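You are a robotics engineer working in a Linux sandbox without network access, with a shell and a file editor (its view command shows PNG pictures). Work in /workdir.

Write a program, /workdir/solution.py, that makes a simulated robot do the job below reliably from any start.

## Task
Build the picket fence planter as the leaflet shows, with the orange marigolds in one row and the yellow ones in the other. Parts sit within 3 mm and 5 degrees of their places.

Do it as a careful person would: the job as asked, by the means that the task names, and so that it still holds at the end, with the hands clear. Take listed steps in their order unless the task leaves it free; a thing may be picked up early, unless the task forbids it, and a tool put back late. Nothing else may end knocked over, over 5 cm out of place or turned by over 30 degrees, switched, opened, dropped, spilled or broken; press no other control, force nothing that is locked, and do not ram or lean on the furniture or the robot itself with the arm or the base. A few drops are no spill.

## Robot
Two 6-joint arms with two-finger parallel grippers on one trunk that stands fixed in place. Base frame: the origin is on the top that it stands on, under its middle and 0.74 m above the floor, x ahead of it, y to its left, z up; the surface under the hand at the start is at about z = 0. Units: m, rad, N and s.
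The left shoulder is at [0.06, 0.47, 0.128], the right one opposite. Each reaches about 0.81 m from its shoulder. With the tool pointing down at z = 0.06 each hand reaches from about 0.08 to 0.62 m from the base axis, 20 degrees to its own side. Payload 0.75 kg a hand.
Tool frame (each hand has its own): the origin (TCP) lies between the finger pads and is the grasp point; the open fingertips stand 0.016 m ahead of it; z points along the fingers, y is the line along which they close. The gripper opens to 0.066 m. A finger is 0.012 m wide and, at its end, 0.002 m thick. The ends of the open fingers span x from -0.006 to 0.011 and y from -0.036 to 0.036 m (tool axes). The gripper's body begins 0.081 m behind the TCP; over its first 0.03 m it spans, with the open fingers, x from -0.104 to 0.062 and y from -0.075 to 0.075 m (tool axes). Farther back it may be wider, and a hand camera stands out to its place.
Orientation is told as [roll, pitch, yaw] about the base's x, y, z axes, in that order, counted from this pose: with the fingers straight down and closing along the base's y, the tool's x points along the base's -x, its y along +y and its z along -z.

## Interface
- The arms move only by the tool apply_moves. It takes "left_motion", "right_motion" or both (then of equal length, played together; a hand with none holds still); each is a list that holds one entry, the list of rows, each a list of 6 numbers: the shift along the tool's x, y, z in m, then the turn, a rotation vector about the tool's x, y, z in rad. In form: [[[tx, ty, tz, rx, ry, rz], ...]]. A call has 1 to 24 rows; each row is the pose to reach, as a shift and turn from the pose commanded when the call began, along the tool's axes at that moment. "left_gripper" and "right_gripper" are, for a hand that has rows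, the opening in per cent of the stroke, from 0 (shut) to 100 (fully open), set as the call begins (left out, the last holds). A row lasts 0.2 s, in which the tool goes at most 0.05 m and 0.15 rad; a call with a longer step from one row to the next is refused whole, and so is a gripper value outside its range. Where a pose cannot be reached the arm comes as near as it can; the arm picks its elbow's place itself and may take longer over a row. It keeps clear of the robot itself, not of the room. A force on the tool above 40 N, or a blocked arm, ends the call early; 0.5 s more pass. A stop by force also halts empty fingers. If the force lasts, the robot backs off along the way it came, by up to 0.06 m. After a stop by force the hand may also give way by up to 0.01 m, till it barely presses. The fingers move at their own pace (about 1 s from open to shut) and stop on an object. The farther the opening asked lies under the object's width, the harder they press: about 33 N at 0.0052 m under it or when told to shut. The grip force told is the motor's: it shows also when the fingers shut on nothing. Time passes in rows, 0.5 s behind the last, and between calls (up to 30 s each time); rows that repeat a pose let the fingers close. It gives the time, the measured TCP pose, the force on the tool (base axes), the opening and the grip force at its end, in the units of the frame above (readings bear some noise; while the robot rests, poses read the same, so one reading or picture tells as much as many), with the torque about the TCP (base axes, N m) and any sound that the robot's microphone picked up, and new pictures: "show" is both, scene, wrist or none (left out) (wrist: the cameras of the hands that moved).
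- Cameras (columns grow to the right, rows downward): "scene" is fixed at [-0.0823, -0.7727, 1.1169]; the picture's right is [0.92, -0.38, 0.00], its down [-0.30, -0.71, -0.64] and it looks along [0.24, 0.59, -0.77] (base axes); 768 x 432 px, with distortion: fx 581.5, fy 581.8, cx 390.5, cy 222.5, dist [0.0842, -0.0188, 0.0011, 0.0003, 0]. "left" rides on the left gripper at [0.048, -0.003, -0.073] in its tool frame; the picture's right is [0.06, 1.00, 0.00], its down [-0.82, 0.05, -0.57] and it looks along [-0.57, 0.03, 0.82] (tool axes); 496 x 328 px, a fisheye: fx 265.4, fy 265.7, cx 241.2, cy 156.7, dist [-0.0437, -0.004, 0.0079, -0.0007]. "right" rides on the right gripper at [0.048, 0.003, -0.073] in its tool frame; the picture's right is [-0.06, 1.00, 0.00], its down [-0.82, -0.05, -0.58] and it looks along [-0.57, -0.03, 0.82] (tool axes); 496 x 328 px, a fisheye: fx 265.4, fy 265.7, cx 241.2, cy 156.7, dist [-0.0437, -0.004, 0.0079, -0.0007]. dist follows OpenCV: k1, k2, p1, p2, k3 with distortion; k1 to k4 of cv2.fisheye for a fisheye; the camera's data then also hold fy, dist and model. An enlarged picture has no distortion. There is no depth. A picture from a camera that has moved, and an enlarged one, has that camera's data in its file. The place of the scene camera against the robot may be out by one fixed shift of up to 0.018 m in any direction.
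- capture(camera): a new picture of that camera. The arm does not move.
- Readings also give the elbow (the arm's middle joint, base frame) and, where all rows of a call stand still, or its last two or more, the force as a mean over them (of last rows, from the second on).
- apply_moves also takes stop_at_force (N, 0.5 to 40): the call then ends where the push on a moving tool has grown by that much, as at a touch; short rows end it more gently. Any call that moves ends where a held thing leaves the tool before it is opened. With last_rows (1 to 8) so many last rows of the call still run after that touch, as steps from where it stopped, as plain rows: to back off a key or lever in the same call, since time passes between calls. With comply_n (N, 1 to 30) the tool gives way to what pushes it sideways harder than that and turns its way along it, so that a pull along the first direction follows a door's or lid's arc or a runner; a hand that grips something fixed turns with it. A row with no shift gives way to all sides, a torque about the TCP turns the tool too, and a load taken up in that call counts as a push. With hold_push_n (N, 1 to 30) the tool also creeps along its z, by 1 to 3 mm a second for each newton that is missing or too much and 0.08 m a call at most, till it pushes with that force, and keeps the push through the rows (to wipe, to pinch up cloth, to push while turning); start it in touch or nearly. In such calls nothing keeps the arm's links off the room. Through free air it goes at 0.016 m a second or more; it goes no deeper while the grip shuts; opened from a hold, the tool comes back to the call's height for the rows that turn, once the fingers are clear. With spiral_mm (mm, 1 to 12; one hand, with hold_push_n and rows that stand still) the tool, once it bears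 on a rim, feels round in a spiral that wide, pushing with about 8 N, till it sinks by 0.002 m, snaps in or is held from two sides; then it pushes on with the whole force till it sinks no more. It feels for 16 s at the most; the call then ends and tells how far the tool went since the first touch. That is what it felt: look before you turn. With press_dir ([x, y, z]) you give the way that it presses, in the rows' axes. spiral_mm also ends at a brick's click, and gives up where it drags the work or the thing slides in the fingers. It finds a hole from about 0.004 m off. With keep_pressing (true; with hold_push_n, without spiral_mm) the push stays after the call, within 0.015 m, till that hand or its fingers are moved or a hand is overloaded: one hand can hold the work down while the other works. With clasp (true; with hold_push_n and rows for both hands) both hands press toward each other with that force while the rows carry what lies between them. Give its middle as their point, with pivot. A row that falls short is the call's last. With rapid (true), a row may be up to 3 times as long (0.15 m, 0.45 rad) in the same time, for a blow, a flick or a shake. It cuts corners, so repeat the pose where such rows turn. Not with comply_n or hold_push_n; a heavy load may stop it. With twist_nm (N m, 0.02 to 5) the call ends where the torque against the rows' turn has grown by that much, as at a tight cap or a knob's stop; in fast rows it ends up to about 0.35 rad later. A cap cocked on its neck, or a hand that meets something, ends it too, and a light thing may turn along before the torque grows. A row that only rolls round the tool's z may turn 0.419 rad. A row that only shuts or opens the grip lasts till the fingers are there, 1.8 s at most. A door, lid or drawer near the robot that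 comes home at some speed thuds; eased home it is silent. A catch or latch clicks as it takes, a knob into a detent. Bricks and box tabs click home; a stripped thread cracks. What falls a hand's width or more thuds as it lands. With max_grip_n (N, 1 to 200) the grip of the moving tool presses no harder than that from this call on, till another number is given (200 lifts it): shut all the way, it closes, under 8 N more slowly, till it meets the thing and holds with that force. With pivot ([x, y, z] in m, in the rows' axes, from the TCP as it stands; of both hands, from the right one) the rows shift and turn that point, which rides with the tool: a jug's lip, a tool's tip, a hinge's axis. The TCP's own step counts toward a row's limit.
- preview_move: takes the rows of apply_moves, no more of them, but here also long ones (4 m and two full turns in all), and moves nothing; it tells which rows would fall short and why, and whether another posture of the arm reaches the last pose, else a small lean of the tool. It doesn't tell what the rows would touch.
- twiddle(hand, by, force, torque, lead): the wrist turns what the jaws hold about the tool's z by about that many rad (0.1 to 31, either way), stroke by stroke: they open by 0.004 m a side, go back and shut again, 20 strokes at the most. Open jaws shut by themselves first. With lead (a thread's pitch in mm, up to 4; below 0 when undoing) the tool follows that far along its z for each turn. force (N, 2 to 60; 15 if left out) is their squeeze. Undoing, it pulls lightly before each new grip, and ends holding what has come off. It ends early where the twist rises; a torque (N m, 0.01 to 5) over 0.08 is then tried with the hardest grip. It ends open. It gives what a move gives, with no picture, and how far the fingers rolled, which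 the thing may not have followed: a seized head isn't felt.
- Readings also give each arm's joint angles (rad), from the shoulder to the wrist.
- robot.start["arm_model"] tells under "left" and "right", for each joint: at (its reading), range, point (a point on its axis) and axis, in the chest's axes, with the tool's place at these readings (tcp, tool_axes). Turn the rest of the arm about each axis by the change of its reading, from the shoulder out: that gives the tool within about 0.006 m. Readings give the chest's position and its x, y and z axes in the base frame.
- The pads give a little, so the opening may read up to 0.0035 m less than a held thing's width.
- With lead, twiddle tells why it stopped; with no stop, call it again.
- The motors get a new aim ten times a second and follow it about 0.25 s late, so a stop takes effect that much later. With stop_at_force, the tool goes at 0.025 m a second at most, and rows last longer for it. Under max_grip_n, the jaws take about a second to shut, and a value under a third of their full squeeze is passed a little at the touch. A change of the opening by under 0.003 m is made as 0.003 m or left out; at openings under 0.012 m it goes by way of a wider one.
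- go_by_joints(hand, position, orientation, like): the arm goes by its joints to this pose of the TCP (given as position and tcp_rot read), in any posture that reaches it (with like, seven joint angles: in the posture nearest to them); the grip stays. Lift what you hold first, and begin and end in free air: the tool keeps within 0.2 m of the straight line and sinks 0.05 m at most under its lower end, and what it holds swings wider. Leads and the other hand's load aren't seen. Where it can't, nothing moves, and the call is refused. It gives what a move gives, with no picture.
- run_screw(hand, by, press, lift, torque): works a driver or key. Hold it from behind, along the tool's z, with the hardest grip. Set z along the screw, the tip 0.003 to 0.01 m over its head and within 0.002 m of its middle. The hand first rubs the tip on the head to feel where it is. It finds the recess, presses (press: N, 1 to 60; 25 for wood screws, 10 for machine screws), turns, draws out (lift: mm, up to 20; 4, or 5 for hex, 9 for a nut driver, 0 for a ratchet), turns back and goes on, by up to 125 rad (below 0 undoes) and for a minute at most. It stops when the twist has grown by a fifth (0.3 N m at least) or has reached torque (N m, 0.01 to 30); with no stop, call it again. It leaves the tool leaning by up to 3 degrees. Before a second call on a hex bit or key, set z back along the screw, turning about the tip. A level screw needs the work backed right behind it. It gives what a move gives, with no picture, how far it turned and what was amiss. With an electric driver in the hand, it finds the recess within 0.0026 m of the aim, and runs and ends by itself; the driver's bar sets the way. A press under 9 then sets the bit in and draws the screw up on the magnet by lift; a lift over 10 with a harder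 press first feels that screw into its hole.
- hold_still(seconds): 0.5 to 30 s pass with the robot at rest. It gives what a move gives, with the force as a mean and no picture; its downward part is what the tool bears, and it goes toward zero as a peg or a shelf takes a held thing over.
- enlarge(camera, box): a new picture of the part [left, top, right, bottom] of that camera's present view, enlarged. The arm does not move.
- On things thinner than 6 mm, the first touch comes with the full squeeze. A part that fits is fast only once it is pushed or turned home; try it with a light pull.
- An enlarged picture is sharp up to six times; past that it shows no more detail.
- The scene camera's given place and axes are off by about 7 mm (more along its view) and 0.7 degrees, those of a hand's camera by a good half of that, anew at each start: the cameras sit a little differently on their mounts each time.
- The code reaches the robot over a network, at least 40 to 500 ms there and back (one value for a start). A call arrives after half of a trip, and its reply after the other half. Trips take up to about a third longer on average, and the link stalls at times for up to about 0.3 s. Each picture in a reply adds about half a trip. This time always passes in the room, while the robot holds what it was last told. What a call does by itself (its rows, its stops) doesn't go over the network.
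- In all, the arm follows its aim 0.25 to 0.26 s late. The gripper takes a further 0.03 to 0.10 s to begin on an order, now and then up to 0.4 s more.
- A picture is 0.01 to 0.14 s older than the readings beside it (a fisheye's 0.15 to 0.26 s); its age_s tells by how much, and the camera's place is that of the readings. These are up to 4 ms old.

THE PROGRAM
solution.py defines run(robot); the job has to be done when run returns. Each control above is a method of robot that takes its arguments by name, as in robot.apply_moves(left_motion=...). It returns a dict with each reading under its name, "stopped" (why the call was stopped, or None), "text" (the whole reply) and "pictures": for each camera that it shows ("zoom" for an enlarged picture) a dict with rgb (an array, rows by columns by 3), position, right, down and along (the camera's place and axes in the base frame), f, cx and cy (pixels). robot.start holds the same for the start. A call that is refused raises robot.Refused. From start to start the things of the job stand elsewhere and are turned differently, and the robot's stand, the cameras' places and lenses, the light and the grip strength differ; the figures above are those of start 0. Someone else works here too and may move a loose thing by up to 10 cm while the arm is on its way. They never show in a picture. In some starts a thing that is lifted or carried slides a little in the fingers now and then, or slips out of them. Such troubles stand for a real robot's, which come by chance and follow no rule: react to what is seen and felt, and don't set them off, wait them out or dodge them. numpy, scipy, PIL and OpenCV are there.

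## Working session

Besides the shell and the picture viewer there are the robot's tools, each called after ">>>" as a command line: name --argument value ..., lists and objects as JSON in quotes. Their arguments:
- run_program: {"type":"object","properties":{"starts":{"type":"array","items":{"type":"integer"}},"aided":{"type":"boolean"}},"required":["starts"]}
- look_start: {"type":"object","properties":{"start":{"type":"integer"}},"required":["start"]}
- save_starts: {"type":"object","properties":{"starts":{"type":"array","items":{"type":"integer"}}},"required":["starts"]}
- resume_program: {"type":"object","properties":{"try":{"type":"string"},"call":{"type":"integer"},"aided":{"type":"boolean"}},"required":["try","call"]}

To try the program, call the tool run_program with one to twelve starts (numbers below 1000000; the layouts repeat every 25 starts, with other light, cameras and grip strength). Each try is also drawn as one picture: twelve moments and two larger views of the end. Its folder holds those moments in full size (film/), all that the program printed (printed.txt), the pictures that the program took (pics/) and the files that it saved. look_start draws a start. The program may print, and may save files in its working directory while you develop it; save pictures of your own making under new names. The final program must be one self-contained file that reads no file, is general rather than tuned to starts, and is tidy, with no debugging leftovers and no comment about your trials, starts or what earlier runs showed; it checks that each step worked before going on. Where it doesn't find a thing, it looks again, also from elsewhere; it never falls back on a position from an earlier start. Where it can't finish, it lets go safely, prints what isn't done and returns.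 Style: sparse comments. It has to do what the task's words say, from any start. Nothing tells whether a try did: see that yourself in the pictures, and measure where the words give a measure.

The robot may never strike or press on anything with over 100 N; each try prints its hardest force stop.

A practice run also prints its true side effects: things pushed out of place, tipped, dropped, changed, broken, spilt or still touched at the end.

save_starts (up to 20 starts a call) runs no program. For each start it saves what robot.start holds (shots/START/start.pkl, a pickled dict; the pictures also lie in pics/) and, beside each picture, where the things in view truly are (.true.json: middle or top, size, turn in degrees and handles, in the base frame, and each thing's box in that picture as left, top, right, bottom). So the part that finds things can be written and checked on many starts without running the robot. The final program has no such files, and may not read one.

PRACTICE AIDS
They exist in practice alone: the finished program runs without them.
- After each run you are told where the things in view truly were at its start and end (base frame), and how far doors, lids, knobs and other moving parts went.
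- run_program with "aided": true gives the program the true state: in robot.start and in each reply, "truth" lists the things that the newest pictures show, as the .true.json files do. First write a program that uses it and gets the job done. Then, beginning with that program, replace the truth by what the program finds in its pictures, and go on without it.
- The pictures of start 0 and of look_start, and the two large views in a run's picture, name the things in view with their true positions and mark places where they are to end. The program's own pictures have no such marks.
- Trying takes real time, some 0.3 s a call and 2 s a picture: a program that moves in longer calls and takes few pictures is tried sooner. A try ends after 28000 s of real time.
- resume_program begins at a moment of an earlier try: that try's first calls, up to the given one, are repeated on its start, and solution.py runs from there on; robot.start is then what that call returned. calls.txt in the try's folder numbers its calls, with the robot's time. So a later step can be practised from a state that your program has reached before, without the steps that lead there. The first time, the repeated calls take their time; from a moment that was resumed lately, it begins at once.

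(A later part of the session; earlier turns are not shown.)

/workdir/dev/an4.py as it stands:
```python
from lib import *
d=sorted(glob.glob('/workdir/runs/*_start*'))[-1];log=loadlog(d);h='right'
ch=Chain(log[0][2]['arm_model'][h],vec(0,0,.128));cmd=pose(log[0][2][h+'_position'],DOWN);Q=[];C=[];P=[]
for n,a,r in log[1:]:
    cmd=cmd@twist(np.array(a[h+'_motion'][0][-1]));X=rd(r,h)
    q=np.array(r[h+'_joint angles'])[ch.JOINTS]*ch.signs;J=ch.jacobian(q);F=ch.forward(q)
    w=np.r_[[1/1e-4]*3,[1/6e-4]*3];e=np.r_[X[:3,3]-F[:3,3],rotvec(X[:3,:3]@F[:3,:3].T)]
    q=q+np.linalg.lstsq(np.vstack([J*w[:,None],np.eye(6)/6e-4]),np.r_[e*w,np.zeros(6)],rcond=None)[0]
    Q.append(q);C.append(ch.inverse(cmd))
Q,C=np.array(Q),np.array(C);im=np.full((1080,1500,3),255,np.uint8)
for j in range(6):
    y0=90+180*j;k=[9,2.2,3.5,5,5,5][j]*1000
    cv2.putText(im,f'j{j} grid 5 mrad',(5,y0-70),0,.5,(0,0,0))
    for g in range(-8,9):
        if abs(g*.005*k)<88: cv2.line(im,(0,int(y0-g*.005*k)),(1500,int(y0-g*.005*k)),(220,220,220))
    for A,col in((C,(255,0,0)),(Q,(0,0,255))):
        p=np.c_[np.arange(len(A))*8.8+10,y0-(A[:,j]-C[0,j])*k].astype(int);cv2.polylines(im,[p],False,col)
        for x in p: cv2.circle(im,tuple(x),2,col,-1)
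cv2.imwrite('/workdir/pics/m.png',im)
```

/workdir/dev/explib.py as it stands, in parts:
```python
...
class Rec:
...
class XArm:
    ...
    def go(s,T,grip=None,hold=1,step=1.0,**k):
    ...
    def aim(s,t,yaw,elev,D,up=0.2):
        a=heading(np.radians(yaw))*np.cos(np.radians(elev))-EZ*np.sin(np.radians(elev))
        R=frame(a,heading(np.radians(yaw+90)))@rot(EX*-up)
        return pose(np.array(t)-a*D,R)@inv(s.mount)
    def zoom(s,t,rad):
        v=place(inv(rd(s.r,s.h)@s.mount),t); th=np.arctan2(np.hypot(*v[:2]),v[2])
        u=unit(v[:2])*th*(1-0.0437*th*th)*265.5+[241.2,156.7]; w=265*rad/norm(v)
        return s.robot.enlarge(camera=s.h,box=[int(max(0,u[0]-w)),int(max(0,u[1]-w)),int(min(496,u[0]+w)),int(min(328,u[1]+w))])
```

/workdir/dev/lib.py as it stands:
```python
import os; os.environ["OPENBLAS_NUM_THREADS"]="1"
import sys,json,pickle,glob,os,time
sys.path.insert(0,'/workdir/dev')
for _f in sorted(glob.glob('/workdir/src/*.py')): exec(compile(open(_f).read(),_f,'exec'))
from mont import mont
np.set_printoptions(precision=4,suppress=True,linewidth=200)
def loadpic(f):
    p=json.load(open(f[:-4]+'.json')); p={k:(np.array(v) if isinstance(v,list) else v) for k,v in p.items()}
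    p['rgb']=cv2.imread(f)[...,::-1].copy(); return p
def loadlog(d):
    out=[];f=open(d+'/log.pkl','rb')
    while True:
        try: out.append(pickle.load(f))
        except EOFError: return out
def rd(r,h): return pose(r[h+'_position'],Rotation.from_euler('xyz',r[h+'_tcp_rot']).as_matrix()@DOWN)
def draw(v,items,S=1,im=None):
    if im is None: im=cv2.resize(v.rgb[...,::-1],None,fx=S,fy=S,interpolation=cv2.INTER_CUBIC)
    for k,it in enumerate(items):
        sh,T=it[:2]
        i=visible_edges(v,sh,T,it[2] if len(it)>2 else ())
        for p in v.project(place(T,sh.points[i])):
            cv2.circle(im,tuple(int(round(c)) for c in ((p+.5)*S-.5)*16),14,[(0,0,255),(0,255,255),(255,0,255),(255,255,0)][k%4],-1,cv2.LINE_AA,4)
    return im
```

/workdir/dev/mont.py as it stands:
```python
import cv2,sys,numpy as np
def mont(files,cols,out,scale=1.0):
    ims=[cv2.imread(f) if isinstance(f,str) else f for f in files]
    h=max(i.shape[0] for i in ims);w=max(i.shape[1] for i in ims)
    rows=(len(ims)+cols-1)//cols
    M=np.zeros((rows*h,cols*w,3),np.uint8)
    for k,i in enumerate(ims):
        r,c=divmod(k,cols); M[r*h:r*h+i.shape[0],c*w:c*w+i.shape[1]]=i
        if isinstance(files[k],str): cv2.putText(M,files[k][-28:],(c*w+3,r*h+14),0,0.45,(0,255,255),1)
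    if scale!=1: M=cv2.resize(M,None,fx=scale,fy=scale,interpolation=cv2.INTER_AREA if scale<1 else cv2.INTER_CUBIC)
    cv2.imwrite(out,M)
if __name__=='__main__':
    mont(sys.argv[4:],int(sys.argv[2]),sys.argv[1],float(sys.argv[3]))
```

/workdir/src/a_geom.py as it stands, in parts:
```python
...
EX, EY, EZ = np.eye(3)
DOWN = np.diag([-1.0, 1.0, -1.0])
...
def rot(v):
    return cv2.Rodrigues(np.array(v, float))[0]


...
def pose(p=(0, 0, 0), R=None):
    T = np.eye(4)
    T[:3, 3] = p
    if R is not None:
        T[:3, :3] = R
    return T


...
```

View /workdir/pics/m.png

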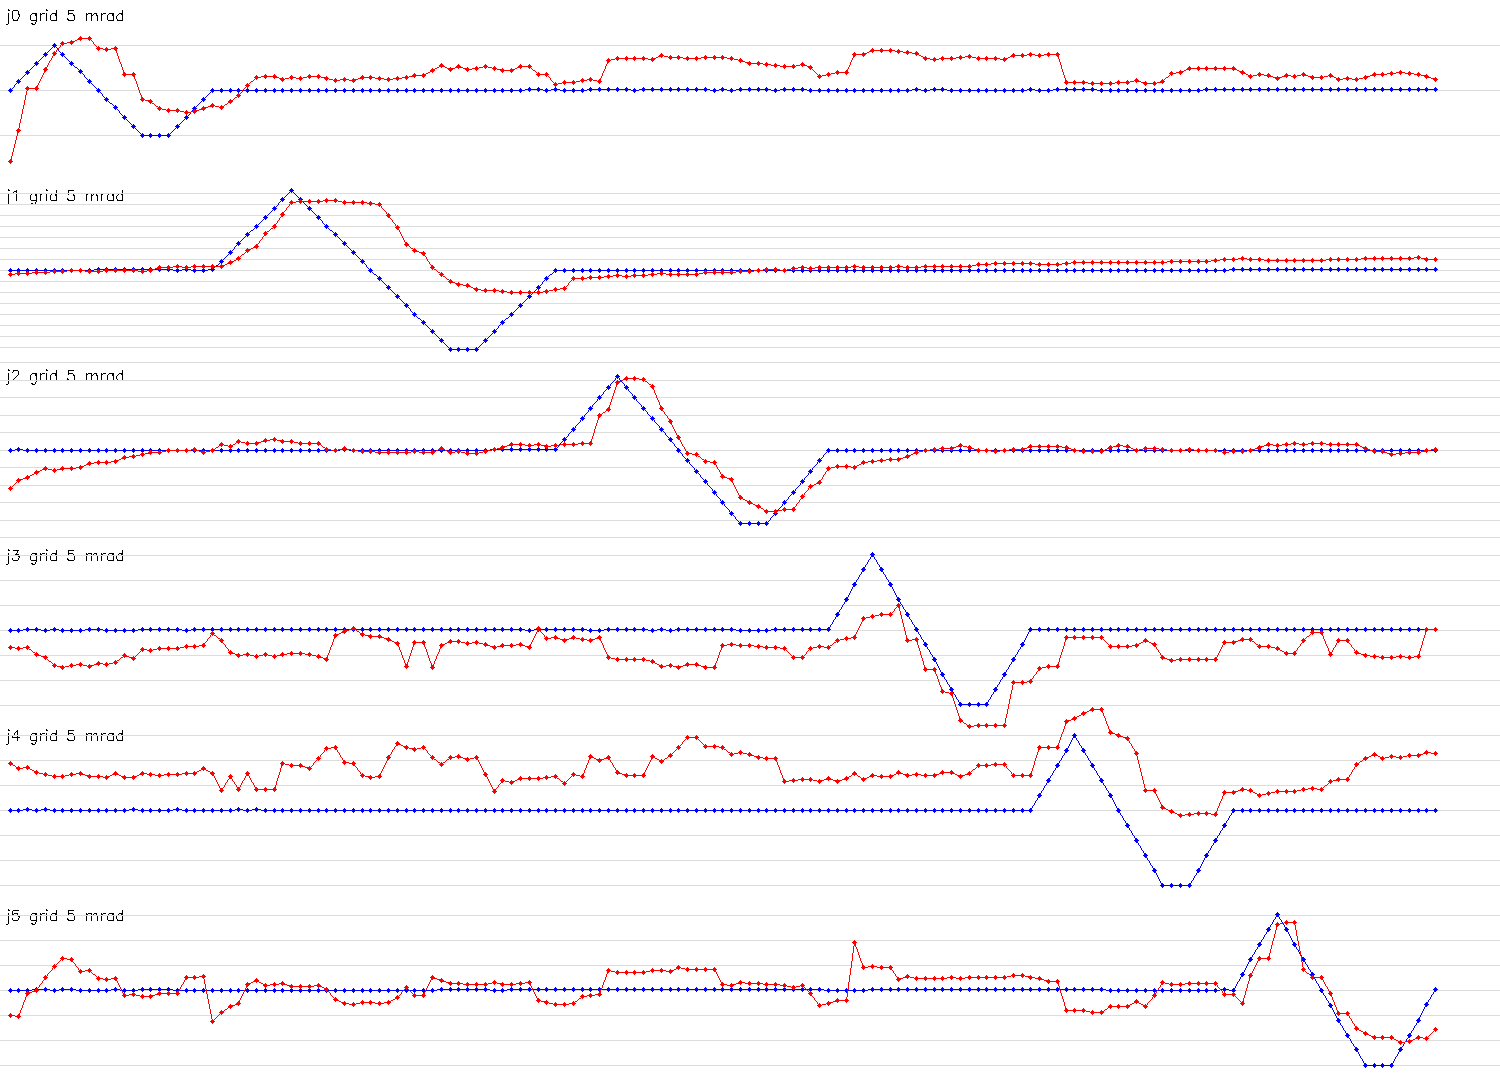

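```bash
cd /workdir/dev; cat >> an4.py <<'E'
for i in list(range(0,16))+list(range(66,71))+list(range(93,100))+list(range(117,123)):
    r=log[1+i][2];p=np.array(r['right_position'])-ch.shoulder
    print(i,r['right_joint angles'],r['right_elbow'],(rot(-EZ*.8894)@p*1000).round(1),r['right_tcp_rot'])
E
python3 an4.py | tr -d ,
```

```text
0 [0.881 0.168 0.0 1.66 -0.003 0.911 0.284] [0.1291 -0.3859 0.4142] [477.5  -4.3  26.3] [0.115 -0.387 0.576]
1 [0.885 0.168 0.0 1.662 -0.003 0.911 0.284] [0.1291 -0.3859 0.4142] [477.1  -2.7  25.3] [0.115 -0.387 0.58]
2 [0.89 0.168 0.0 1.662 -0.003 0.911 0.288] [0.1291 -0.3849 0.414] [476.7  -0.4  25. ] [0.117 -0.386 0.579]
3 [0.89 0.168 0.0 1.663 -0.005 0.909 0.288] [0.1291 -0.3849 0.414] [476.6  -0.6  24.3] [0.115 -0.384 0.579]
4 [0.892 0.169 0.0 1.665 -0.005 0.909 0.291] [0.128 -0.385 0.4139] [476.4   0.3  24. ] [0.115 -0.384 0.579]
5 [0.894 0.169 0.0 1.665 -0.007 0.909 0.293] [0.128 -0.385 0.4139] [476.6   0.9  23.9] [0.115 -0.384 0.579]
6 [0.895 0.169 0.0 1.665 -0.007 0.909 0.295] [0.128 -0.385 0.4139] [476.6   1.4  23.7] [0.115 -0.384 0.579]
7 [0.895 0.169 0.0 1.665 -0.007 0.909 0.295] [0.128 -0.385 0.4139] [476.5   1.5  23.5] [0.115 -0.382 0.58]
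8 [0.895 0.169 0.0 1.665 -0.007 0.909 0.293] [0.128 -0.385 0.4139] [476.3   1.7  23.4] [0.115 -0.382 0.583]
9 [0.895 0.169 0.0 1.667 -0.007 0.909 0.293] [0.128 -0.385 0.4139] [476.2   1.6  23.2] [0.114 -0.382 0.583]
10 [0.894 0.169 0.0 1.667 -0.007 0.909 0.291] [0.128 -0.385 0.4139] [476.    1.2  23. ] [0.114 -0.382 0.583]
11 [0.894 0.169 0.0 1.667 -0.007 0.909 0.291] [0.128 -0.385 0.4139] [476.1   1.1  22.9] [0.114 -0.382 0.583]
12 [0.894 0.169 0.0 1.667 -0.007 0.909 0.291] [0.128 -0.385 0.4139] [475.9   1.2  22.7] [0.114 -0.38 0.583]
13 [0.892 0.169 0.0 1.669 -0.005 0.909 0.288] [0.1288 -0.385 0.4139] [475.8   0.   22.4] [0.114 -0.38 0.583]
14 [0.892 0.169 0.0 1.669 -0.005 0.909 0.288] [0.1288 -0.385 0.4139] [475.8  -0.   22.2] [0.112 -0.38 0.583]
15 [0.888 0.169 0.0 1.669 -0.003 0.909 0.288] [0.1288 -0.385 0.4139] [475.3  -1.1  22.2] [0.113 -0.379 0.58]
66 [0.89 0.166 0.0 1.672 -0.002 0.913 0.288] [0.1277 -0.3862 0.4138] [473.8   0.3  22.1] [0.115 -0.375 0.581]
67 [0.89 0.166 0.0 1.681 -0.002 0.913 0.288] [0.1277 -0.3862 0.4138] [471.9   0.3  19.1] [0.114 -0.368 0.581]
68 [0.892 0.168 0.0 1.682 -0.005 0.913 0.293] [0.128 -0.3851 0.4139] [471.2   0.8  18.3] [0.11 -0.367 0.581]
69 [0.894 0.168 0.0 1.689 -0.005 0.909 0.293] [0.128 -0.3851 0.4139] [469.7   0.7  15.6] [0.108 -0.361 0.583]
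70 [0.894 0.168 0.0 1.691 -0.005 0.909 0.293] [0.128 -0.3851 0.4139] [469.5   0.7  15.4] [0.108 -0.361 0.583]
93 [0.892 0.171 0.0 1.665 -0.003 0.908 0.286] [0.129 -0.385 0.414] [476.7   0.3  23. ] [0.115 -0.382 0.583]
94 [0.892 0.171 0.0 1.665 -0.002 0.908 0.286] [0.129 -0.385 0.414] [476.5   0.7  22.8] [0.117 -0.383 0.581]
95 [0.892 0.171 0.0 1.665 -0.002 0.908 0.286] [0.129 -0.385 0.414] [476.4   0.8  22.6] [0.117 -0.381 0.581]
96 [0.894 0.171 0.0 1.665 -0.002 0.909 0.298] [0.129 -0.385 0.414] [476.3   1.7  22.5] [0.122 -0.378 0.571]
97 [0.894 0.171 0.0 1.667 0.002 0.909 0.293] [0.129 -0.385 0.414] [476.2   2.3  22.3] [0.124 -0.379 0.574]
98 [0.894 0.171 0.0 1.667 0.002 0.909 0.293] [0.129 -0.385 0.414] [476.    2.6  22.1] [0.124 -0.377 0.574]
99 [0.894 0.171 0.0 1.667 0.003 0.909 0.293] [0.1291 -0.3838 0.414] [475.9   2.7  21.9] [0.124 -0.377 0.574]
117 [0.894 0.173 0.0 1.672 -0.007 0.915 0.291] [0.1291 -0.3842 0.4129] [473.8   0.7  19.5] [0.108 -0.37 0.584]
118 [0.894 0.173 0.0 1.672 -0.007 0.915 0.29] [0.1291 -0.3842 0.4129] [473.8   0.8  19.5] [0.108 -0.37 0.584]
119 [0.894 0.173 0.0 1.672 -0.007 0.915 0.29] [0.1291 -0.3842 0.4129] [473.8   0.8  19.4] [0.108 -0.37 0.584]
120 [0.89 0.173 0.0 1.672 -0.002 0.92 0.284] [0.1291 -0.3842 0.4129] [473.    0.3  19.1] [0.11 -0.363 0.584]
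121 [0.89 0.173 0.0 1.67 -0.002 0.92 0.284] [0.1291 -0.3842 0.4129] [473.    0.3  19.1] [0.11 -0.363 0.584]
122 [0.89 0.173 0.0 1.67 -0.002 0.922 0.284] [0.1291 -0.3842 0.4129] [472.9   0.3  19. ] [0.11 -0.363 0.584]
```

```bash
cd /workdir
cat > dev/e5.py <<'E'
SURVEY=[(0.36,0.19,0.30,20),(0.42,0.36,0.30,0),(0.27,0.40,0.30,-50),(0.20,0.22,0.32,0),(0.07,0.20,0.30,0),(0.20,0.33,0.30,110),(0.36,0.25,0.30,80)]
def run(robot):
    robot=Rec(robot)
    A={h:XArm(robot,h) for h in ('left','right')}
    for h,a in A.items():
        a.cmd=pose(a.cmd[:3,3],DOWN); s=1 if h=='left' else -1
        a.park=pose((0.3,s*0.47,0.28),DOWN)
        for g in (30,100):
            a.go(a.park,grip=g,hold=5); robot.enlarge(camera=h,box=[100,20,390,310])
    for h,a in A.items():
        s=1 if h=='left' else -1
        for x,y,z,w in SURVEY: a.go(pose((x,s*y,z),rot(EZ*-s*np.radians(w))@DOWN),hold=2,show='wrist')
        for t in robot.start['truth']:
            if 'mari' in t['name'] and (abs(t['tilt']-82.5)>1 or any('stand' in u['name'] and abs(u['centre'][0]-t['centre'][0])<.1 and abs(u['centre'][1]-t['centre'][1])<.045 for u in robot.start['truth'])) and t['centre'][1]*s>0:
                n=0
                for yaw,el in ((0,60),(-s*70,60),(-s*40,45),(-s*20,50)):
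                    if n<2 and a.go(a.aim(t['centre'],yaw,el,.28),hold=2): a.zoom(t['centre'],.1);n+=1
        a.go(a.park)
E
cat src/a_geom.py dev/explib.py dev/e5.py > solution.py
```

```text
(no output)
```

>>> run_program --starts '[1,2,3,4,9,10,12,13,14,20,23,24]' --aided true

```text
start 1: the program ran to its end; ended at 61 s after 28 calls; force stops 0; side effects: none; picture: runs/009_start1/film.png
truly, at the start (base frame, m): planter base middle [0.454, -0.055, 0.035], turned 44.0 degrees; stem block middle [0.233, -0.079, 0.018], turned -15.0 degrees; long fence panel middle [0.47, 0.277, 0.043], turned -66.0 degrees; long fence panel middle [0.521, 0.299, 0.043], turned -66.0 degrees; short fence panel middle [0.354, -0.359, 0.043], turned -98.0 degrees; short fence panel middle [0.409, -0.366, 0.043], turned -98.0 degrees; plastic marigold middle [0.12, 0.051, 0.011], turned 158.0 degrees; plastic marigold middle [0.251, 0.038, 0.01], turned 67.0 degrees; plastic marigold middle [0.471, 0.111, 0.033], turned -98.0 degrees; plastic marigold middle [0.508, -0.231, 0.01], turned -163.0 degrees; plastic marigold middle [0.517, -0.285, 0.011], turned 23.0 degrees; plastic marigold middle [0.159, -0.212, 0.011], turned 57.0 degrees; flower stand middle [0.345, -0.215, 0.02], turned 0.0 degrees; flower stand middle [0.345, 0.115, 0.02], turned 0.0 degrees; long panel holder middle [0.495, 0.288, 0.01], turned -66.0 degrees; short panel holder middle [0.382, -0.362, 0.01], turned -98.0 degrees
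truly, at the end (base frame, m): planter base middle [0.454, -0.055, 0.035], turned 44.0 degrees; stem block middle [0.233, -0.079, 0.018], turned -15.0 degrees; long fence panel middle [0.47, 0.277, 0.043], turned -66.0 degrees; long fence panel middle [0.521, 0.299, 0.043], turned -66.0 degrees; short fence panel middle [0.354, -0.359, 0.043], turned -98.0 degrees; short fence panel middle [0.409, -0.366, 0.043], turned -98.0 degrees; plastic marigold middle [0.12, 0.051, 0.011], turned 158.0 degrees; plastic marigold middle [0.251, 0.038, 0.01], turned 67.0 degrees; plastic marigold middle [0.471, 0.111, 0.033], turned -98.0 degrees; plastic marigold middle [0.508, -0.231, 0.01], turned -163.0 degrees; plastic marigold middle [0.517, -0.285, 0.011], turned 23.0 degrees; plastic marigold middle [0.159, -0.212, 0.011], turned 57.0 degrees; short panel holder middle [0.382, -0.362, 0.01], turned -98.0 degrees; flower stand middle [0.345, -0.215, 0.02], turned 0.0 degrees; long panel holder middle [0.495, 0.288, 0.01], turned -66.0 degrees; flower stand middle [0.345, 0.115, 0.02], turned 0.0 degrees

start 2: the program ran to its end; ended at 62 s after 24 calls; force stops 0; side effects: none; picture: runs/009_start2/film.png
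truly, at the start (base frame, m): planter base middle [0.398, -0.065, 0.035], turned 131.0 degrees; stem block middle [0.09, -0.106, 0.018], turned -166.0 degrees; long fence panel middle [0.322, 0.26, 0.043], turned -90.0 degrees; long fence panel middle [0.378, 0.26, 0.043], turned -90.0 degrees; short fence panel middle [0.34, -0.324, 0.043], turned -89.0 degrees; short fence panel middle [0.396, -0.323, 0.043], turned -89.0 degrees; plastic marigold middle [0.145, 0.214, 0.011], turned -11.0 degrees; plastic marigold middle [0.191, 0.013, 0.01], turned -22.0 degrees; plastic marigold middle [0.478, 0.218, 0.011], turned -71.0 degrees; plastic marigold middle [0.274, -0.145, 0.01], turned 154.0 degrees; plastic marigold middle [0.471, -0.433, 0.011], turned -78.0 degrees; plastic marigold middle [0.527, -0.133, 0.01], turned 152.0 degrees; flower stand middle [0.295, 0.115, 0.02], turned 0.0 degrees; flower stand middle [0.295, -0.215, 0.02], turned 0.0 degrees; long panel holder middle [0.35, 0.26, 0.01], turned -90.0 degrees; short panel holder middle [0.368, -0.324, 0.01], turned -89.0 degrees
truly, at the end (base frame, m): planter base middle [0.398, -0.065, 0.035], turned 131.0 degrees; stem block middle [0.09, -0.106, 0.018], turned -166.0 degrees; long fence panel middle [0.322, 0.26, 0.043], turned -90.0 degrees; long fence panel middle [0.378, 0.26, 0.043], turned -90.0 degrees; short fence panel middle [0.34, -0.324, 0.043], turned -89.0 degrees; short fence panel middle [0.396, -0.323, 0.043], turned -89.0 degrees; plastic marigold middle [0.145, 0.214, 0.011], turned -11.0 degrees; plastic marigold middle [0.191, 0.013, 0.01], turned -22.0 degrees; plastic marigold middle [0.478, 0.218, 0.011], turned -71.0 degrees; plastic marigold middle [0.274, -0.145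, 0.01], turned 154.0 degrees; plastic marigold middle [0.471, -0.433, 0.011], turned -78.0 degrees; plastic marigold middle [0.527, -0.133, 0.01], turned 152.0 degrees; short panel holder middle [0.368, -0.324, 0.01], turned -89.0 degrees; long panel holder middle [0.35, 0.26, 0.01], turned -90.0 degrees; flower stand middle [0.295, -0.215, 0.02], turned 0.0 degrees; flower stand middle [0.295, 0.115, 0.02], turned 0.0 degrees

start 3: the program ran to its end; ended at 74 s after 36 calls; force stops 0; side effects: none; picture: runs/009_start3/film.png
truly, at the start (base frame, m): planter base middle [0.4, -0.05, 0.035], turned -90.0 degrees; stem block middle [0.293, -0.055, 0.018], turned -83.0 degrees; long fence panel middle [0.283, 0.291, 0.043], turned -105.0 degrees; long fence panel middle [0.337, 0.277, 0.043], turned -105.0 degrees; short fence panel middle [0.347, -0.367, 0.043], turned -89.0 degrees; short fence panel middle [0.403, -0.366, 0.043], turned -89.0 degrees; plastic marigold middle [0.19, -0.085, 0.012], turned -53.0 degrees; plastic marigold middle [0.6, 0.205, 0.011], turned -45.0 degrees; plastic marigold middle [0.476, -0.1, 0.018], turned 86.0 degrees; plastic marigold middle [0.237, -0.327, 0.011], turned 170.0 degrees; plastic marigold middle [0.459, -0.344, 0.02], turned 113.0 degrees; plastic marigold middle [0.408, -0.108, 0.023], turned -175.0 degrees; flower stand middle [0.345, 0.115, 0.02], turned 0.0 degrees; flower stand middle [0.371, -0.2, 0.02], turned -5.0 degrees; long panel holder middle [0.31, 0.284, 0.01], turned -105.0 degrees; short panel holder middle [0.375, -0.367, 0.01], turned -89.0 degrees
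truly, at the end (base frame, m): planter base middle [0.4, -0.05, 0.035], turned -90.0 degrees; stem block middle [0.293, -0.055, 0.018], turned -83.0 degrees; long fence panel middle [0.283, 0.291, 0.043], turned -105.0 degrees; long fence panel middle [0.337, 0.277, 0.043], turned -105.0 degrees; short fence panel middle [0.347, -0.367, 0.043], turned -89.0 degrees; short fence panel middle [0.403, -0.366, 0.043], turned -89.0 degrees; plastic marigold middle [0.19, -0.085, 0.012], turned -53.0 degrees; plastic marigold middle [0.6, 0.205, 0.011], turned -45.0 degrees; plastic marigold middle [0.476, -0.1, 0.018], turned 86.0 degrees; plastic marigold middle [0.237, -0.327, 0.011], turned 170.0 degrees; plastic marigold middle [0.459, -0.344, 0.02], turned 113.0 degrees; plastic marigold middle [0.408, -0.108, 0.023], turned -175.0 degrees; short panel holder middle [0.375, -0.367, 0.01], turned -89.0 degrees; long panel holder middle [0.31, 0.284, 0.01], turned -105.0 degrees; flower stand middle [0.371, -0.2, 0.02], turned -5.0 degrees; flower stand middle [0.345, 0.115, 0.02], turned 0.0 degrees

start 4: the program ran to its end; ended at 52 s after 24 calls; force stops 0; side effects: none; picture: runs/009_start4/film.png
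truly, at the start (base frame, m): planter base middle [0.389, -0.158, 0.035], turned -86.0 degrees; stem block middle [0.239, -0.129, 0.018], turned -107.0 degrees; long fence panel middle [0.336, 0.177, 0.043], turned -126.0 degrees; long fence panel middle [0.381, 0.144, 0.043], turned -126.0 degrees; short fence panel middle [0.457, -0.431, 0.043], turned -79.0 degrees; short fence panel middle [0.511, -0.42, 0.043], turned -79.0 degrees; plastic marigold middle [0.493, 0.048, 0.011], turned 119.0 degrees; plastic marigold middle [0.528, -0.227, 0.011], turned 21.0 degrees; plastic marigold middle [0.548, -0.103, 0.012], turned -163.0 degrees; plastic marigold middle [0.093, -0.221, 0.011], turned -12.0 degrees; plastic marigold middle [0.509, -0.325, 0.011], turned -129.0 degrees; plastic marigold middle [0.241, -0.5, 0.01], turned 69.0 degrees; flower stand middle [0.345, 0.015, 0.02], turned 0.0 degrees; long panel holder middle [0.359, 0.161, 0.01], turned -126.0 degrees; flower stand middle [0.345, -0.315, 0.02], turned 0.0 degrees; short panel holder middle [0.484, -0.426, 0.01], turned -79.0 degrees
truly, at the end (base frame, m): planter base middle [0.389, -0.158, 0.035], turned -86.0 degrees; stem block middle [0.239, -0.129, 0.018], turned -107.0 degrees; long fence panel middle [0.336, 0.177, 0.043], turned -126.0 degrees; long fence panel middle [0.381, 0.144, 0.043], turned -126.0 degrees; short fence panel middle [0.457, -0.431, 0.043], turned -79.0 degrees; short fence panel middle [0.511, -0.42, 0.043], turned -79.0 degrees; plastic marigold middle [0.493, 0.048, 0.011], turned 119.0 degrees; plastic marigold middle [0.528, -0.227, 0.011], turned 21.0 degrees; plastic marigold middle [0.548, -0.103, 0.012], turned -163.0 degrees; plastic marigold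 middle [0.093, -0.221, 0.011], turned -12.0 degrees; plastic marigold middle [0.509, -0.325, 0.011], turned -129.0 degrees; plastic marigold middle [0.241, -0.5, 0.01], turned 69.0 degrees; flower stand middle [0.345, -0.315, 0.02], turned 0.0 degrees; short panel holder middle [0.484, -0.426, 0.01], turned -79.0 degrees; long panel holder middle [0.359, 0.161, 0.01], turned -126.0 degrees

start 9: the program ran to its end; ended at 64 s after 28 calls; force stops 0; side effects: none; picture: runs/009_start9/film.png
truly, at the start (base frame, m): planter base middle [0.347, 0.012, 0.035], turned -89.0 degrees; stem block middle [0.223, -0.004, 0.018], turned -71.0 degrees; long fence panel middle [0.411, 0.358, 0.043], turned -114.0 degrees; long fence panel middle [0.462, 0.334, 0.043], turned -114.0 degrees; short fence panel middle [0.444, -0.299, 0.043], turned -89.0 degrees; short fence panel middle [0.5, -0.297, 0.043], turned -89.0 degrees; plastic marigold middle [0.269, 0.169, 0.091], turned 44.0 degrees; plastic marigold middle [0.472, -0.018, 0.011], turned -152.0 degrees; plastic marigold middle [0.225, 0.302, 0.011], turned 80.0 degrees; plastic marigold middle [0.287, -0.364, 0.011], turned 127.0 degrees; plastic marigold middle [0.305, -0.259, 0.011], turned -104.0 degrees; plastic marigold middle [0.476, -0.136, 0.011], turned -165.0 degrees; flower stand middle [0.295, -0.165, 0.02], turned 0.0 degrees; flower stand middle [0.285, 0.171, 0.02], turned 7.0 degrees; short panel holder middle [0.472, -0.298, 0.01], turned -89.0 degrees; long panel holder middle [0.436, 0.346, 0.01], turned -114.0 degrees
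truly, at the end (base frame, m): planter base middle [0.347, 0.012, 0.035], turned -89.0 degrees; stem block middle [0.223, -0.004, 0.018], turned -71.0 degrees; long fence panel middle [0.411, 0.358, 0.043], turned -114.0 degrees; long fence panel middle [0.462, 0.334, 0.043], turned -114.0 degrees; short fence panel middle [0.444, -0.299, 0.043], turned -89.0 degrees; short fence panel middle [0.5, -0.297, 0.043], turned -89.0 degrees; plastic marigold middle [0.269, 0.169, 0.091], turned 44.0 degrees; plastic marigold middle [0.472, -0.018, 0.011], turned -152.0 degrees; plastic marigold middle [0.225, 0.302, 0.011], turned 80.0 degrees; plastic marigold middle [0.287, -0.364, 0.011], turned 127.0 degrees; plastic marigold middle [0.305, -0.259, 0.011], turned -104.0 degrees; plastic marigold middle [0.476, -0.136, 0.011], turned -165.0 degrees; long panel holder middle [0.436, 0.346, 0.01], turned -114.0 degrees; short panel holder middle [0.472, -0.298, 0.01], turned -89.0 degrees; flower stand middle [0.285, 0.171, 0.02], turned 7.0 degrees; flower stand middle [0.295, -0.165, 0.02], turned 0.0 degrees

start 10: the program ran to its end; ended at 57 s after 24 calls; force stops 0; side effects: none; picture: runs/009_start10/film.png
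truly, at the start (base frame, m): planter base middle [0.435, -0.122, 0.035], turned 155.0 degrees; stem block middle [0.258, -0.097, 0.018], turned 81.0 degrees; long fence panel middle [0.322, 0.21, 0.043], turned -90.0 degrees; long fence panel middle [0.378, 0.21, 0.043], turned -90.0 degrees; short fence panel middle [0.3, -0.42, 0.043], turned -77.0 degrees; short fence panel middle [0.355, -0.407, 0.043], turned -77.0 degrees; plastic marigold middle [0.133, -0.222, 0.011], turned -79.0 degrees; plastic marigold middle [0.21, 0.214, 0.01], turned 179.0 degrees; plastic marigold middle [0.609, 0.235, 0.011], turned -68.0 degrees; plastic marigold middle [0.105, -0.124, 0.011], turned -114.0 degrees; plastic marigold middle [0.198, -0.353, 0.011], turned -97.0 degrees; plastic marigold middle [0.471, -0.332, 0.011], turned 178.0 degrees; flower stand middle [0.295, 0.065, 0.02], turned 0.0 degrees; flower stand middle [0.295, -0.265, 0.02], turned 0.0 degrees; long panel holder middle [0.35, 0.21, 0.01], turned -90.0 degrees; short panel holder middle [0.327, -0.414, 0.01], turned -77.0 degrees
truly, at the end (base frame, m): planter base middle [0.435, -0.122, 0.035], turned 155.0 degrees; stem block middle [0.258, -0.097, 0.018], turned 81.0 degrees; long fence panel middle [0.322, 0.21, 0.043], turned -90.0 degrees; long fence panel middle [0.378, 0.21, 0.043], turned -90.0 degrees; short fence panel middle [0.3, -0.42, 0.043], turned -77.0 degrees; short fence panel middle [0.355, -0.407, 0.043], turned -77.0 degrees; plastic marigold middle [0.133, -0.222, 0.011], turned -79.0 degrees; plastic marigold middle [0.21, 0.214, 0.01], turned 179.0 degrees; plastic marigold middle [0.609, 0.235, 0.011], turned -68.0 degrees; plastic marigold middle [0.105, -0.124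, 0.011], turned -114.0 degrees; plastic marigold middle [0.198, -0.353, 0.011], turned -97.0 degrees; plastic marigold middle [0.471, -0.332, 0.011], turned 178.0 degrees; short panel holder middle [0.327, -0.414, 0.01], turned -77.0 degrees; flower stand middle [0.295, -0.265, 0.02], turned 0.0 degrees; long panel holder middle [0.35, 0.21, 0.01], turned -90.0 degrees

start 12: the program ran to its end; ended at 70 s after 28 calls; force stops 0; side effects: none; picture: runs/009_start12/film.png
truly, at the start (base frame, m): planter base middle [0.4, -0.15, 0.035], turned -90.0 degrees; stem block middle [0.28, -0.136, 0.018], turned -92.0 degrees; long fence panel middle [0.424, 0.2, 0.043], turned -85.0 degrees; long fence panel middle [0.48, 0.205, 0.043], turned -85.0 degrees; short fence panel middle [0.308, -0.468, 0.043], turned -96.0 degrees; short fence panel middle [0.364, -0.474, 0.043], turned -96.0 degrees; plastic marigold middle [0.227, 0.095, 0.012], turned 116.0 degrees; plastic marigold middle [0.498, -0.1, 0.016], turned 67.0 degrees; plastic marigold middle [0.514, 0.014, 0.011], turned 70.0 degrees; plastic marigold middle [0.147, -0.181, 0.011], turned -158.0 degrees; plastic marigold middle [0.533, -0.427, 0.011], turned 89.0 degrees; plastic marigold middle [0.372, -0.266, 0.01], turned 108.0 degrees; flower stand middle [0.345, 0.015, 0.02], turned 0.0 degrees; long panel holder middle [0.452, 0.203, 0.01], turned -85.0 degrees; flower stand middle [0.337, -0.318, 0.02], turned -1.0 degrees; short panel holder middle [0.336, -0.471, 0.01], turned -96.0 degrees
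truly, at the end (base frame, m): planter base middle [0.4, -0.15, 0.035], turned -90.0 degrees; stem block middle [0.28, -0.136, 0.018], turned -92.0 degrees; long fence panel middle [0.424, 0.2, 0.043], turned -85.0 degrees; long fence panel middle [0.48, 0.205, 0.043], turned -85.0 degrees; short fence panel middle [0.308, -0.468, 0.043], turned -96.0 degrees; short fence panel middle [0.364, -0.474, 0.043], turned -96.0 degrees; plastic marigold middle [0.227, 0.095, 0.012], turned 116.0 degrees; plastic marigold middle [0.498, -0.1, 0.016], turned 67.0 degrees; plastic marigold middle [0.514, 0.014, 0.011], turned 70.0 degrees; plastic marigold middle [0.147, -0.181, 0.011], turned -158.0 degrees; plastic marigold middle [0.533, -0.427, 0.011], turned 89.0 degrees; plastic marigold middle [0.372, -0.266, 0.01], turned 108.0 degrees; short panel holder middle [0.336, -0.471, 0.01], turned -96.0 degrees; flower stand middle [0.337, -0.318, 0.02], turned -1.0 degrees; long panel holder middle [0.452, 0.203, 0.01], turned -85.0 degrees

start 13: the program ran to its end; ended at 61 s after 28 calls; force stops 0; side effects: none; picture: runs/009_start13/film.png
truly, at the start (base frame, m): planter base middle [0.313, -0.066, 0.035], turned -90.0 degrees; stem block middle [0.191, -0.032, 0.018], turned -101.0 degrees; long fence panel middle [0.28, 0.258, 0.043], turned -90.0 degrees; long fence panel middle [0.336, 0.259, 0.043], turned -90.0 degrees; short fence panel middle [0.212, -0.307, 0.043], turned -107.0 degrees; short fence panel middle [0.265, -0.324, 0.043], turned -107.0 degrees; plastic marigold middle [0.435, 0.152, 0.011], turned -140.0 degrees; plastic marigold middle [0.172, 0.326, 0.011], turned 7.0 degrees; plastic marigold middle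 [0.033, 0.11, 0.011], turned 83.0 degrees; plastic marigold middle [0.171, -0.159, 0.01], turned -51.0 degrees; plastic marigold middle [0.098, -0.092, 0.011], turned 172.0 degrees; plastic marigold middle [0.407, -0.087, 0.018], turned 109.0 degrees; long panel holder middle [0.308, 0.258, 0.01], turned -90.0 degrees; flower stand middle [0.245, 0.115, 0.02], turned 0.0 degrees; flower stand middle [0.245, -0.215, 0.02], turned 0.0 degrees; leaflet middle [0.599, -0.05, 0.133], turned -90.0 degrees
truly, at the end (base frame, m): planter base middle [0.313, -0.066, 0.035], turned -90.0 degrees; stem block middle [0.191, -0.032, 0.018], turned -101.0 degrees; long fence panel middle [0.28, 0.258, 0.043], turned -90.0 degrees; long fence panel middle [0.336, 0.259, 0.043], turned -90.0 degrees; short fence panel middle [0.212, -0.307, 0.043], turned -107.0 degrees; short fence panel middle [0.265, -0.324, 0.043], turned -107.0 degrees; plastic marigold middle [0.435, 0.152, 0.011], turned -140.0 degrees; plastic marigold middle [0.172, 0.326, 0.011], turned 7.0 degrees; plastic marigold middle [0.033, 0.11, 0.011], turned 83.0 degrees; plastic marigold middle [0.171, -0.159, 0.01], turned -51.0 degrees; plastic marigold middle [0.098, -0.092, 0.011], turned 172.0 degrees; plastic marigold middle [0.407, -0.087, 0.018], turned 109.0 degrees; short panel holder middle [0.238, -0.315, 0.01], turned -107.0 degrees; long panel holder middle [0.308, 0.258, 0.01], turned -90.0 degrees; flower stand middle [0.245, -0.215, 0.02], turned 0.0 degrees; stock carton middle [0.62, -0.57, 0.055], turned -93.0 degrees

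start 14: the program ran to its end; ended at 66 s after 32 calls; force stops 0; side effects: none; picture: runs/009_start14/film.png
truly, at the start (base frame, m): planter base middle [0.404, -0.039, 0.035], turned -153.0 degrees; stem block middle [0.203, -0.006, 0.018], turned -90.0 degrees; long fence panel middle [0.387, 0.292, 0.043], turned -103.0 degrees; long fence panel middle [0.442, 0.28, 0.043], turned -103.0 degrees; short fence panel middle [0.352, -0.304, 0.043], turned -85.0 degrees; short fence panel middle [0.407, -0.299, 0.043], turned -85.0 degrees; plastic marigold middle [0.097, -0.151, 0.011], turned -80.0 degrees; plastic marigold middle [0.27, 0.188, 0.01], turned 131.0 degrees; plastic marigold middle [0.408, 0.151, 0.011], turned 38.0 degrees; plastic marigold middle [0.221, -0.337, 0.01], turned -44.0 degrees; plastic marigold middle [0.128, -0.278, 0.012], turned -102.0 degrees; plastic marigold middle [0.376, -0.18, 0.011], turned -103.0 degrees; flower stand middle [0.311, 0.111, 0.02], turned 0.0 degrees; flower stand middle [0.295, -0.215, 0.02], turned 0.0 degrees; short panel holder middle [0.379, -0.301, 0.01], turned -85.0 degrees; long panel holder middle [0.415, 0.286, 0.01], turned -103.0 degrees
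truly, at the end (base frame, m): planter base middle [0.404, -0.039, 0.035], turned -153.0 degrees; stem block middle [0.203, -0.006, 0.018], turned -90.0 degrees; long fence panel middle [0.387, 0.292, 0.043], turned -103.0 degrees; long fence panel middle [0.442, 0.28, 0.043], turned -103.0 degrees; short fence panel middle [0.352, -0.304, 0.043], turned -85.0 degrees; short fence panel middle [0.407, -0.299, 0.043], turned -85.0 degrees; plastic marigold middle [0.097, -0.151, 0.011], turned -80.0 degrees; plastic marigold middle [0.27, 0.188, 0.01], turned 131.0 degrees; plastic marigold middle [0.408, 0.151, 0.011], turned 38.0 degrees; plastic marigold middle [0.221, -0.337, 0.01], turned -44.0 degrees; plastic marigold middle [0.128, -0.278, 0.012], turned -102.0 degrees; plastic marigold middle [0.376, -0.18, 0.011], turned -103.0 degrees; short panel holder middle [0.379, -0.301, 0.01], turned -85.0 degrees; long panel holder middle [0.415, 0.286, 0.01], turned -103.0 degrees; flower stand middle [0.295, -0.215, 0.02], turned 0.0 degrees; stock carton middle [0.67, -0.57, 0.055], turned -93.0 degrees

start 20: the program ran to its end; ended at 54 s after 24 calls; force stops 0; side effects: none; picture: runs/009_start20/film.png
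truly, at the start (base frame, m): planter base middle [0.282, -0.049, 0.035], turned -94.0 degrees; stem block middle [0.175, -0.05, 0.018], turned -90.0 degrees; long fence panel middle [0.332, 0.277, 0.043], turned -77.0 degrees; long fence panel middle [0.386, 0.29, 0.043], turned -77.0 degrees; short fence panel middle [0.372, -0.326, 0.043], turned -69.0 degrees; short fence panel middle [0.424, -0.306, 0.043], turned -69.0 degrees; plastic marigold middle [0.229, 0.293, 0.011], turned -1.0 degrees; plastic marigold middle [0.176, 0.269, 0.01], turned 32.0 degrees; plastic marigold middle [0.055, 0.205, 0.012], turned 77.0 degrees; plastic marigold middle [0.097, -0.27, 0.01], turned 48.0 degrees; plastic marigold middle [0.036, -0.115, 0.011], turned 71.0 degrees; plastic marigold middle [0.399, -0.145, 0.01], turned -1.0 degrees; flower stand middle [0.198, 0.101, 0.02], turned -3.0 degrees; flower stand middle [0.207, -0.239, 0.02], turned 5.0 degrees; long panel holder middle [0.359, 0.283, 0.01], turned -77.0 degrees; short panel holder middle [0.398, -0.316, 0.01], turned -69.0 degrees
truly, at the end (base frame, m): planter base middle [0.282, -0.049, 0.035], turned -94.0 degrees; stem block middle [0.175, -0.05, 0.018], turned -90.0 degrees; long fence panel middle [0.332, 0.277, 0.043], turned -77.0 degrees; long fence panel middle [0.386, 0.29, 0.043], turned -77.0 degrees; short fence panel middle [0.372, -0.326, 0.043], turned -69.0 degrees; short fence panel middle [0.424, -0.306, 0.043], turned -69.0 degrees; plastic marigold middle [0.229, 0.293, 0.011], turned -1.0 degrees; plastic marigold middle [0.176, 0.269, 0.01], turned 32.0 degrees; plastic marigold middle [0.055, 0.205, 0.012], turned 77.0 degrees; plastic marigold middle [0.097, -0.27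, 0.01], turned 48.0 degrees; plastic marigold middle [0.036, -0.115, 0.011], turned 71.0 degrees; plastic marigold middle [0.399, -0.145, 0.01], turned -1.0 degrees; short panel holder middle [0.398, -0.316, 0.01], turned -69.0 degrees; long panel holder middle [0.359, 0.283, 0.01], turned -77.0 degrees; flower stand middle [0.207, -0.239, 0.02], turned 5.0 degrees; stock carton middle [0.62, -0.57, 0.055], turned -93.0 degrees

start 23: the program ran to its end; ended at 59 s after 28 calls; force stops 0; side effects: none; picture: runs/009_start23/film.png
truly, at the start (base frame, m): planter base middle [0.438, -0.046, 0.035], turned 179.0 degrees; stem block middle [0.215, -0.068, 0.018], turned -21.0 degrees; long fence panel middle [0.403, 0.334, 0.043], turned -51.0 degrees; long fence panel middle [0.446, 0.369, 0.043], turned -51.0 degrees; short fence panel middle [0.234, -0.269, 0.043], turned -97.0 degrees; short fence panel middle [0.29, -0.276, 0.043], turned -97.0 degrees; plastic marigold middle [0.279, 0.062, 0.011], turned -60.0 degrees; plastic marigold middle [0.184, 0.274, 0.011], turned -129.0 degrees; plastic marigold middle [0.251, 0.17, 0.051], turned 56.0 degrees; plastic marigold middle [0.442, -0.189, 0.01], turned -172.0 degrees; plastic marigold middle [0.435, -0.258, 0.011], turned -10.0 degrees; plastic marigold middle [0.435, -0.406, 0.011], turned -44.0 degrees; flower stand middle [0.295, -0.165, 0.02], turned 0.0 degrees; flower stand middle [0.306, 0.172, 0.02], turned -3.0 degrees; short panel holder middle [0.262, -0.272, 0.01], turned -97.0 degrees; long panel holder middle [0.425, 0.351, 0.01], turned -51.0 degrees
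truly, at the end (base frame, m): planter base middle [0.438, -0.046, 0.035], turned 179.0 degrees; stem block middle [0.215, -0.068, 0.018], turned -21.0 degrees; long fence panel middle [0.403, 0.334, 0.043], turned -51.0 degrees; long fence panel middle [0.446, 0.369, 0.043], turned -51.0 degrees; short fence panel middle [0.234, -0.269, 0.043], turned -97.0 degrees; short fence panel middle [0.29, -0.276, 0.043], turned -97.0 degrees; plastic marigold middle [0.279, 0.062, 0.011], turned -60.0 degrees; plastic marigold middle [0.184, 0.274, 0.011], turned -129.0 degrees; plastic marigold middle [0.251, 0.17, 0.051], turned 56.0 degrees; plastic marigold middle [0.442, -0.189, 0.01], turned -172.0 degrees; plastic marigold middle [0.435, -0.258, 0.011], turned -10.0 degrees; plastic marigold middle [0.435, -0.406, 0.011], turned -44.0 degrees; long panel holder middle [0.425, 0.351, 0.01], turned -51.0 degrees; short panel holder middle [0.262, -0.272, 0.01], turned -97.0 degrees; flower stand middle [0.306, 0.172, 0.02], turned -3.0 degrees; flower stand middle [0.295, -0.165, 0.02], turned 0.0 degrees

start 24: the program ran to its end; ended at 69 s after 28 calls; force stops 0; side effects: none; picture: runs/009_start24/film.png
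truly, at the start (base frame, m): planter base middle [0.329, -0.146, 0.035], turned 134.0 degrees; stem block middle [0.164, -0.139, 0.018], turned -82.0 degrees; long fence panel middle [0.341, 0.184, 0.043], turned -58.0 degrees; long fence panel middle [0.389, 0.214, 0.043], turned -58.0 degrees; short fence panel middle [0.218, -0.419, 0.043], turned -102.0 degrees; short fence panel middle [0.272, -0.431, 0.043], turned -102.0 degrees; plastic marigold middle [0.198, 0.247, 0.011], turned -129.0 degrees; plastic marigold middle [0.381, 0.091, 0.018], turned -36.0 degrees; plastic marigold middle [0.132, 0.118, 0.012], turned 150.0 degrees; plastic marigold middle [0.054, -0.166, 0.011], turned -14.0 degrees; plastic marigold middle [0.481, -0.457, 0.011], turned -108.0 degrees; plastic marigold middle [0.052, -0.263, 0.011], turned 152.0 degrees; long panel holder middle [0.365, 0.199, 0.01], turned -58.0 degrees; flower stand middle [0.245, 0.015, 0.02], turned 0.0 degrees; leaflet middle [0.565, -0.152, 0.133], turned -87.0 degrees; flower stand middle [0.245, -0.315, 0.02], turned 0.0 degrees
truly, at the end (base frame, m): planter base middle [0.329, -0.146, 0.035], turned 134.0 degrees; stem block middle [0.164, -0.139, 0.018], turned -82.0 degrees; long fence panel middle [0.341, 0.184, 0.043], turned -58.0 degrees; long fence panel middle [0.389, 0.214, 0.043], turned -58.0 degrees; short fence panel middle [0.218, -0.419, 0.043], turned -102.0 degrees; short fence panel middle [0.272, -0.431, 0.043], turned -102.0 degrees; plastic marigold middle [0.198, 0.247, 0.011], turned -129.0 degrees; plastic marigold middle [0.381, 0.091, 0.018], turned -36.0 degrees; plastic marigold middle [0.132, 0.118, 0.012], turned 150.0 degrees; plastic marigold middle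 [0.054, -0.166, 0.011], turned -14.0 degrees; plastic marigold middle [0.481, -0.457, 0.011], turned -108.0 degrees; plastic marigold middle [0.052, -0.263, 0.011], turned 152.0 degrees; short panel holder middle [0.245, -0.425, 0.01], turned -102.0 degrees; flower stand middle [0.245, -0.315, 0.02], turned 0.0 degrees; long panel holder middle [0.365, 0.199, 0.01], turned -58.0 degrees; stock carton middle [0.62, -0.67, 0.055], turned -93.0 degrees
```

```bash
cd /workdir; python3 - <<'E'
import sys,glob,cv2
sys.path.insert(0,'dev')
from mont import mont
fs=[]
for d in sorted(glob.glob('runs/009_*')): fs+=sorted(glob.glob(d+'/pics/*zoom.png'))[4:]
print(len(fs));mont(fs,6,'pics/m.png',0.65)
d='runs/009_start24'
mont(sorted(glob.glob(d+'/pics/*left.png'))+sorted(glob.glob(d+'/pics/*right.png')),4,'pics/m2.png',0.9)
E
```

```text
22
```

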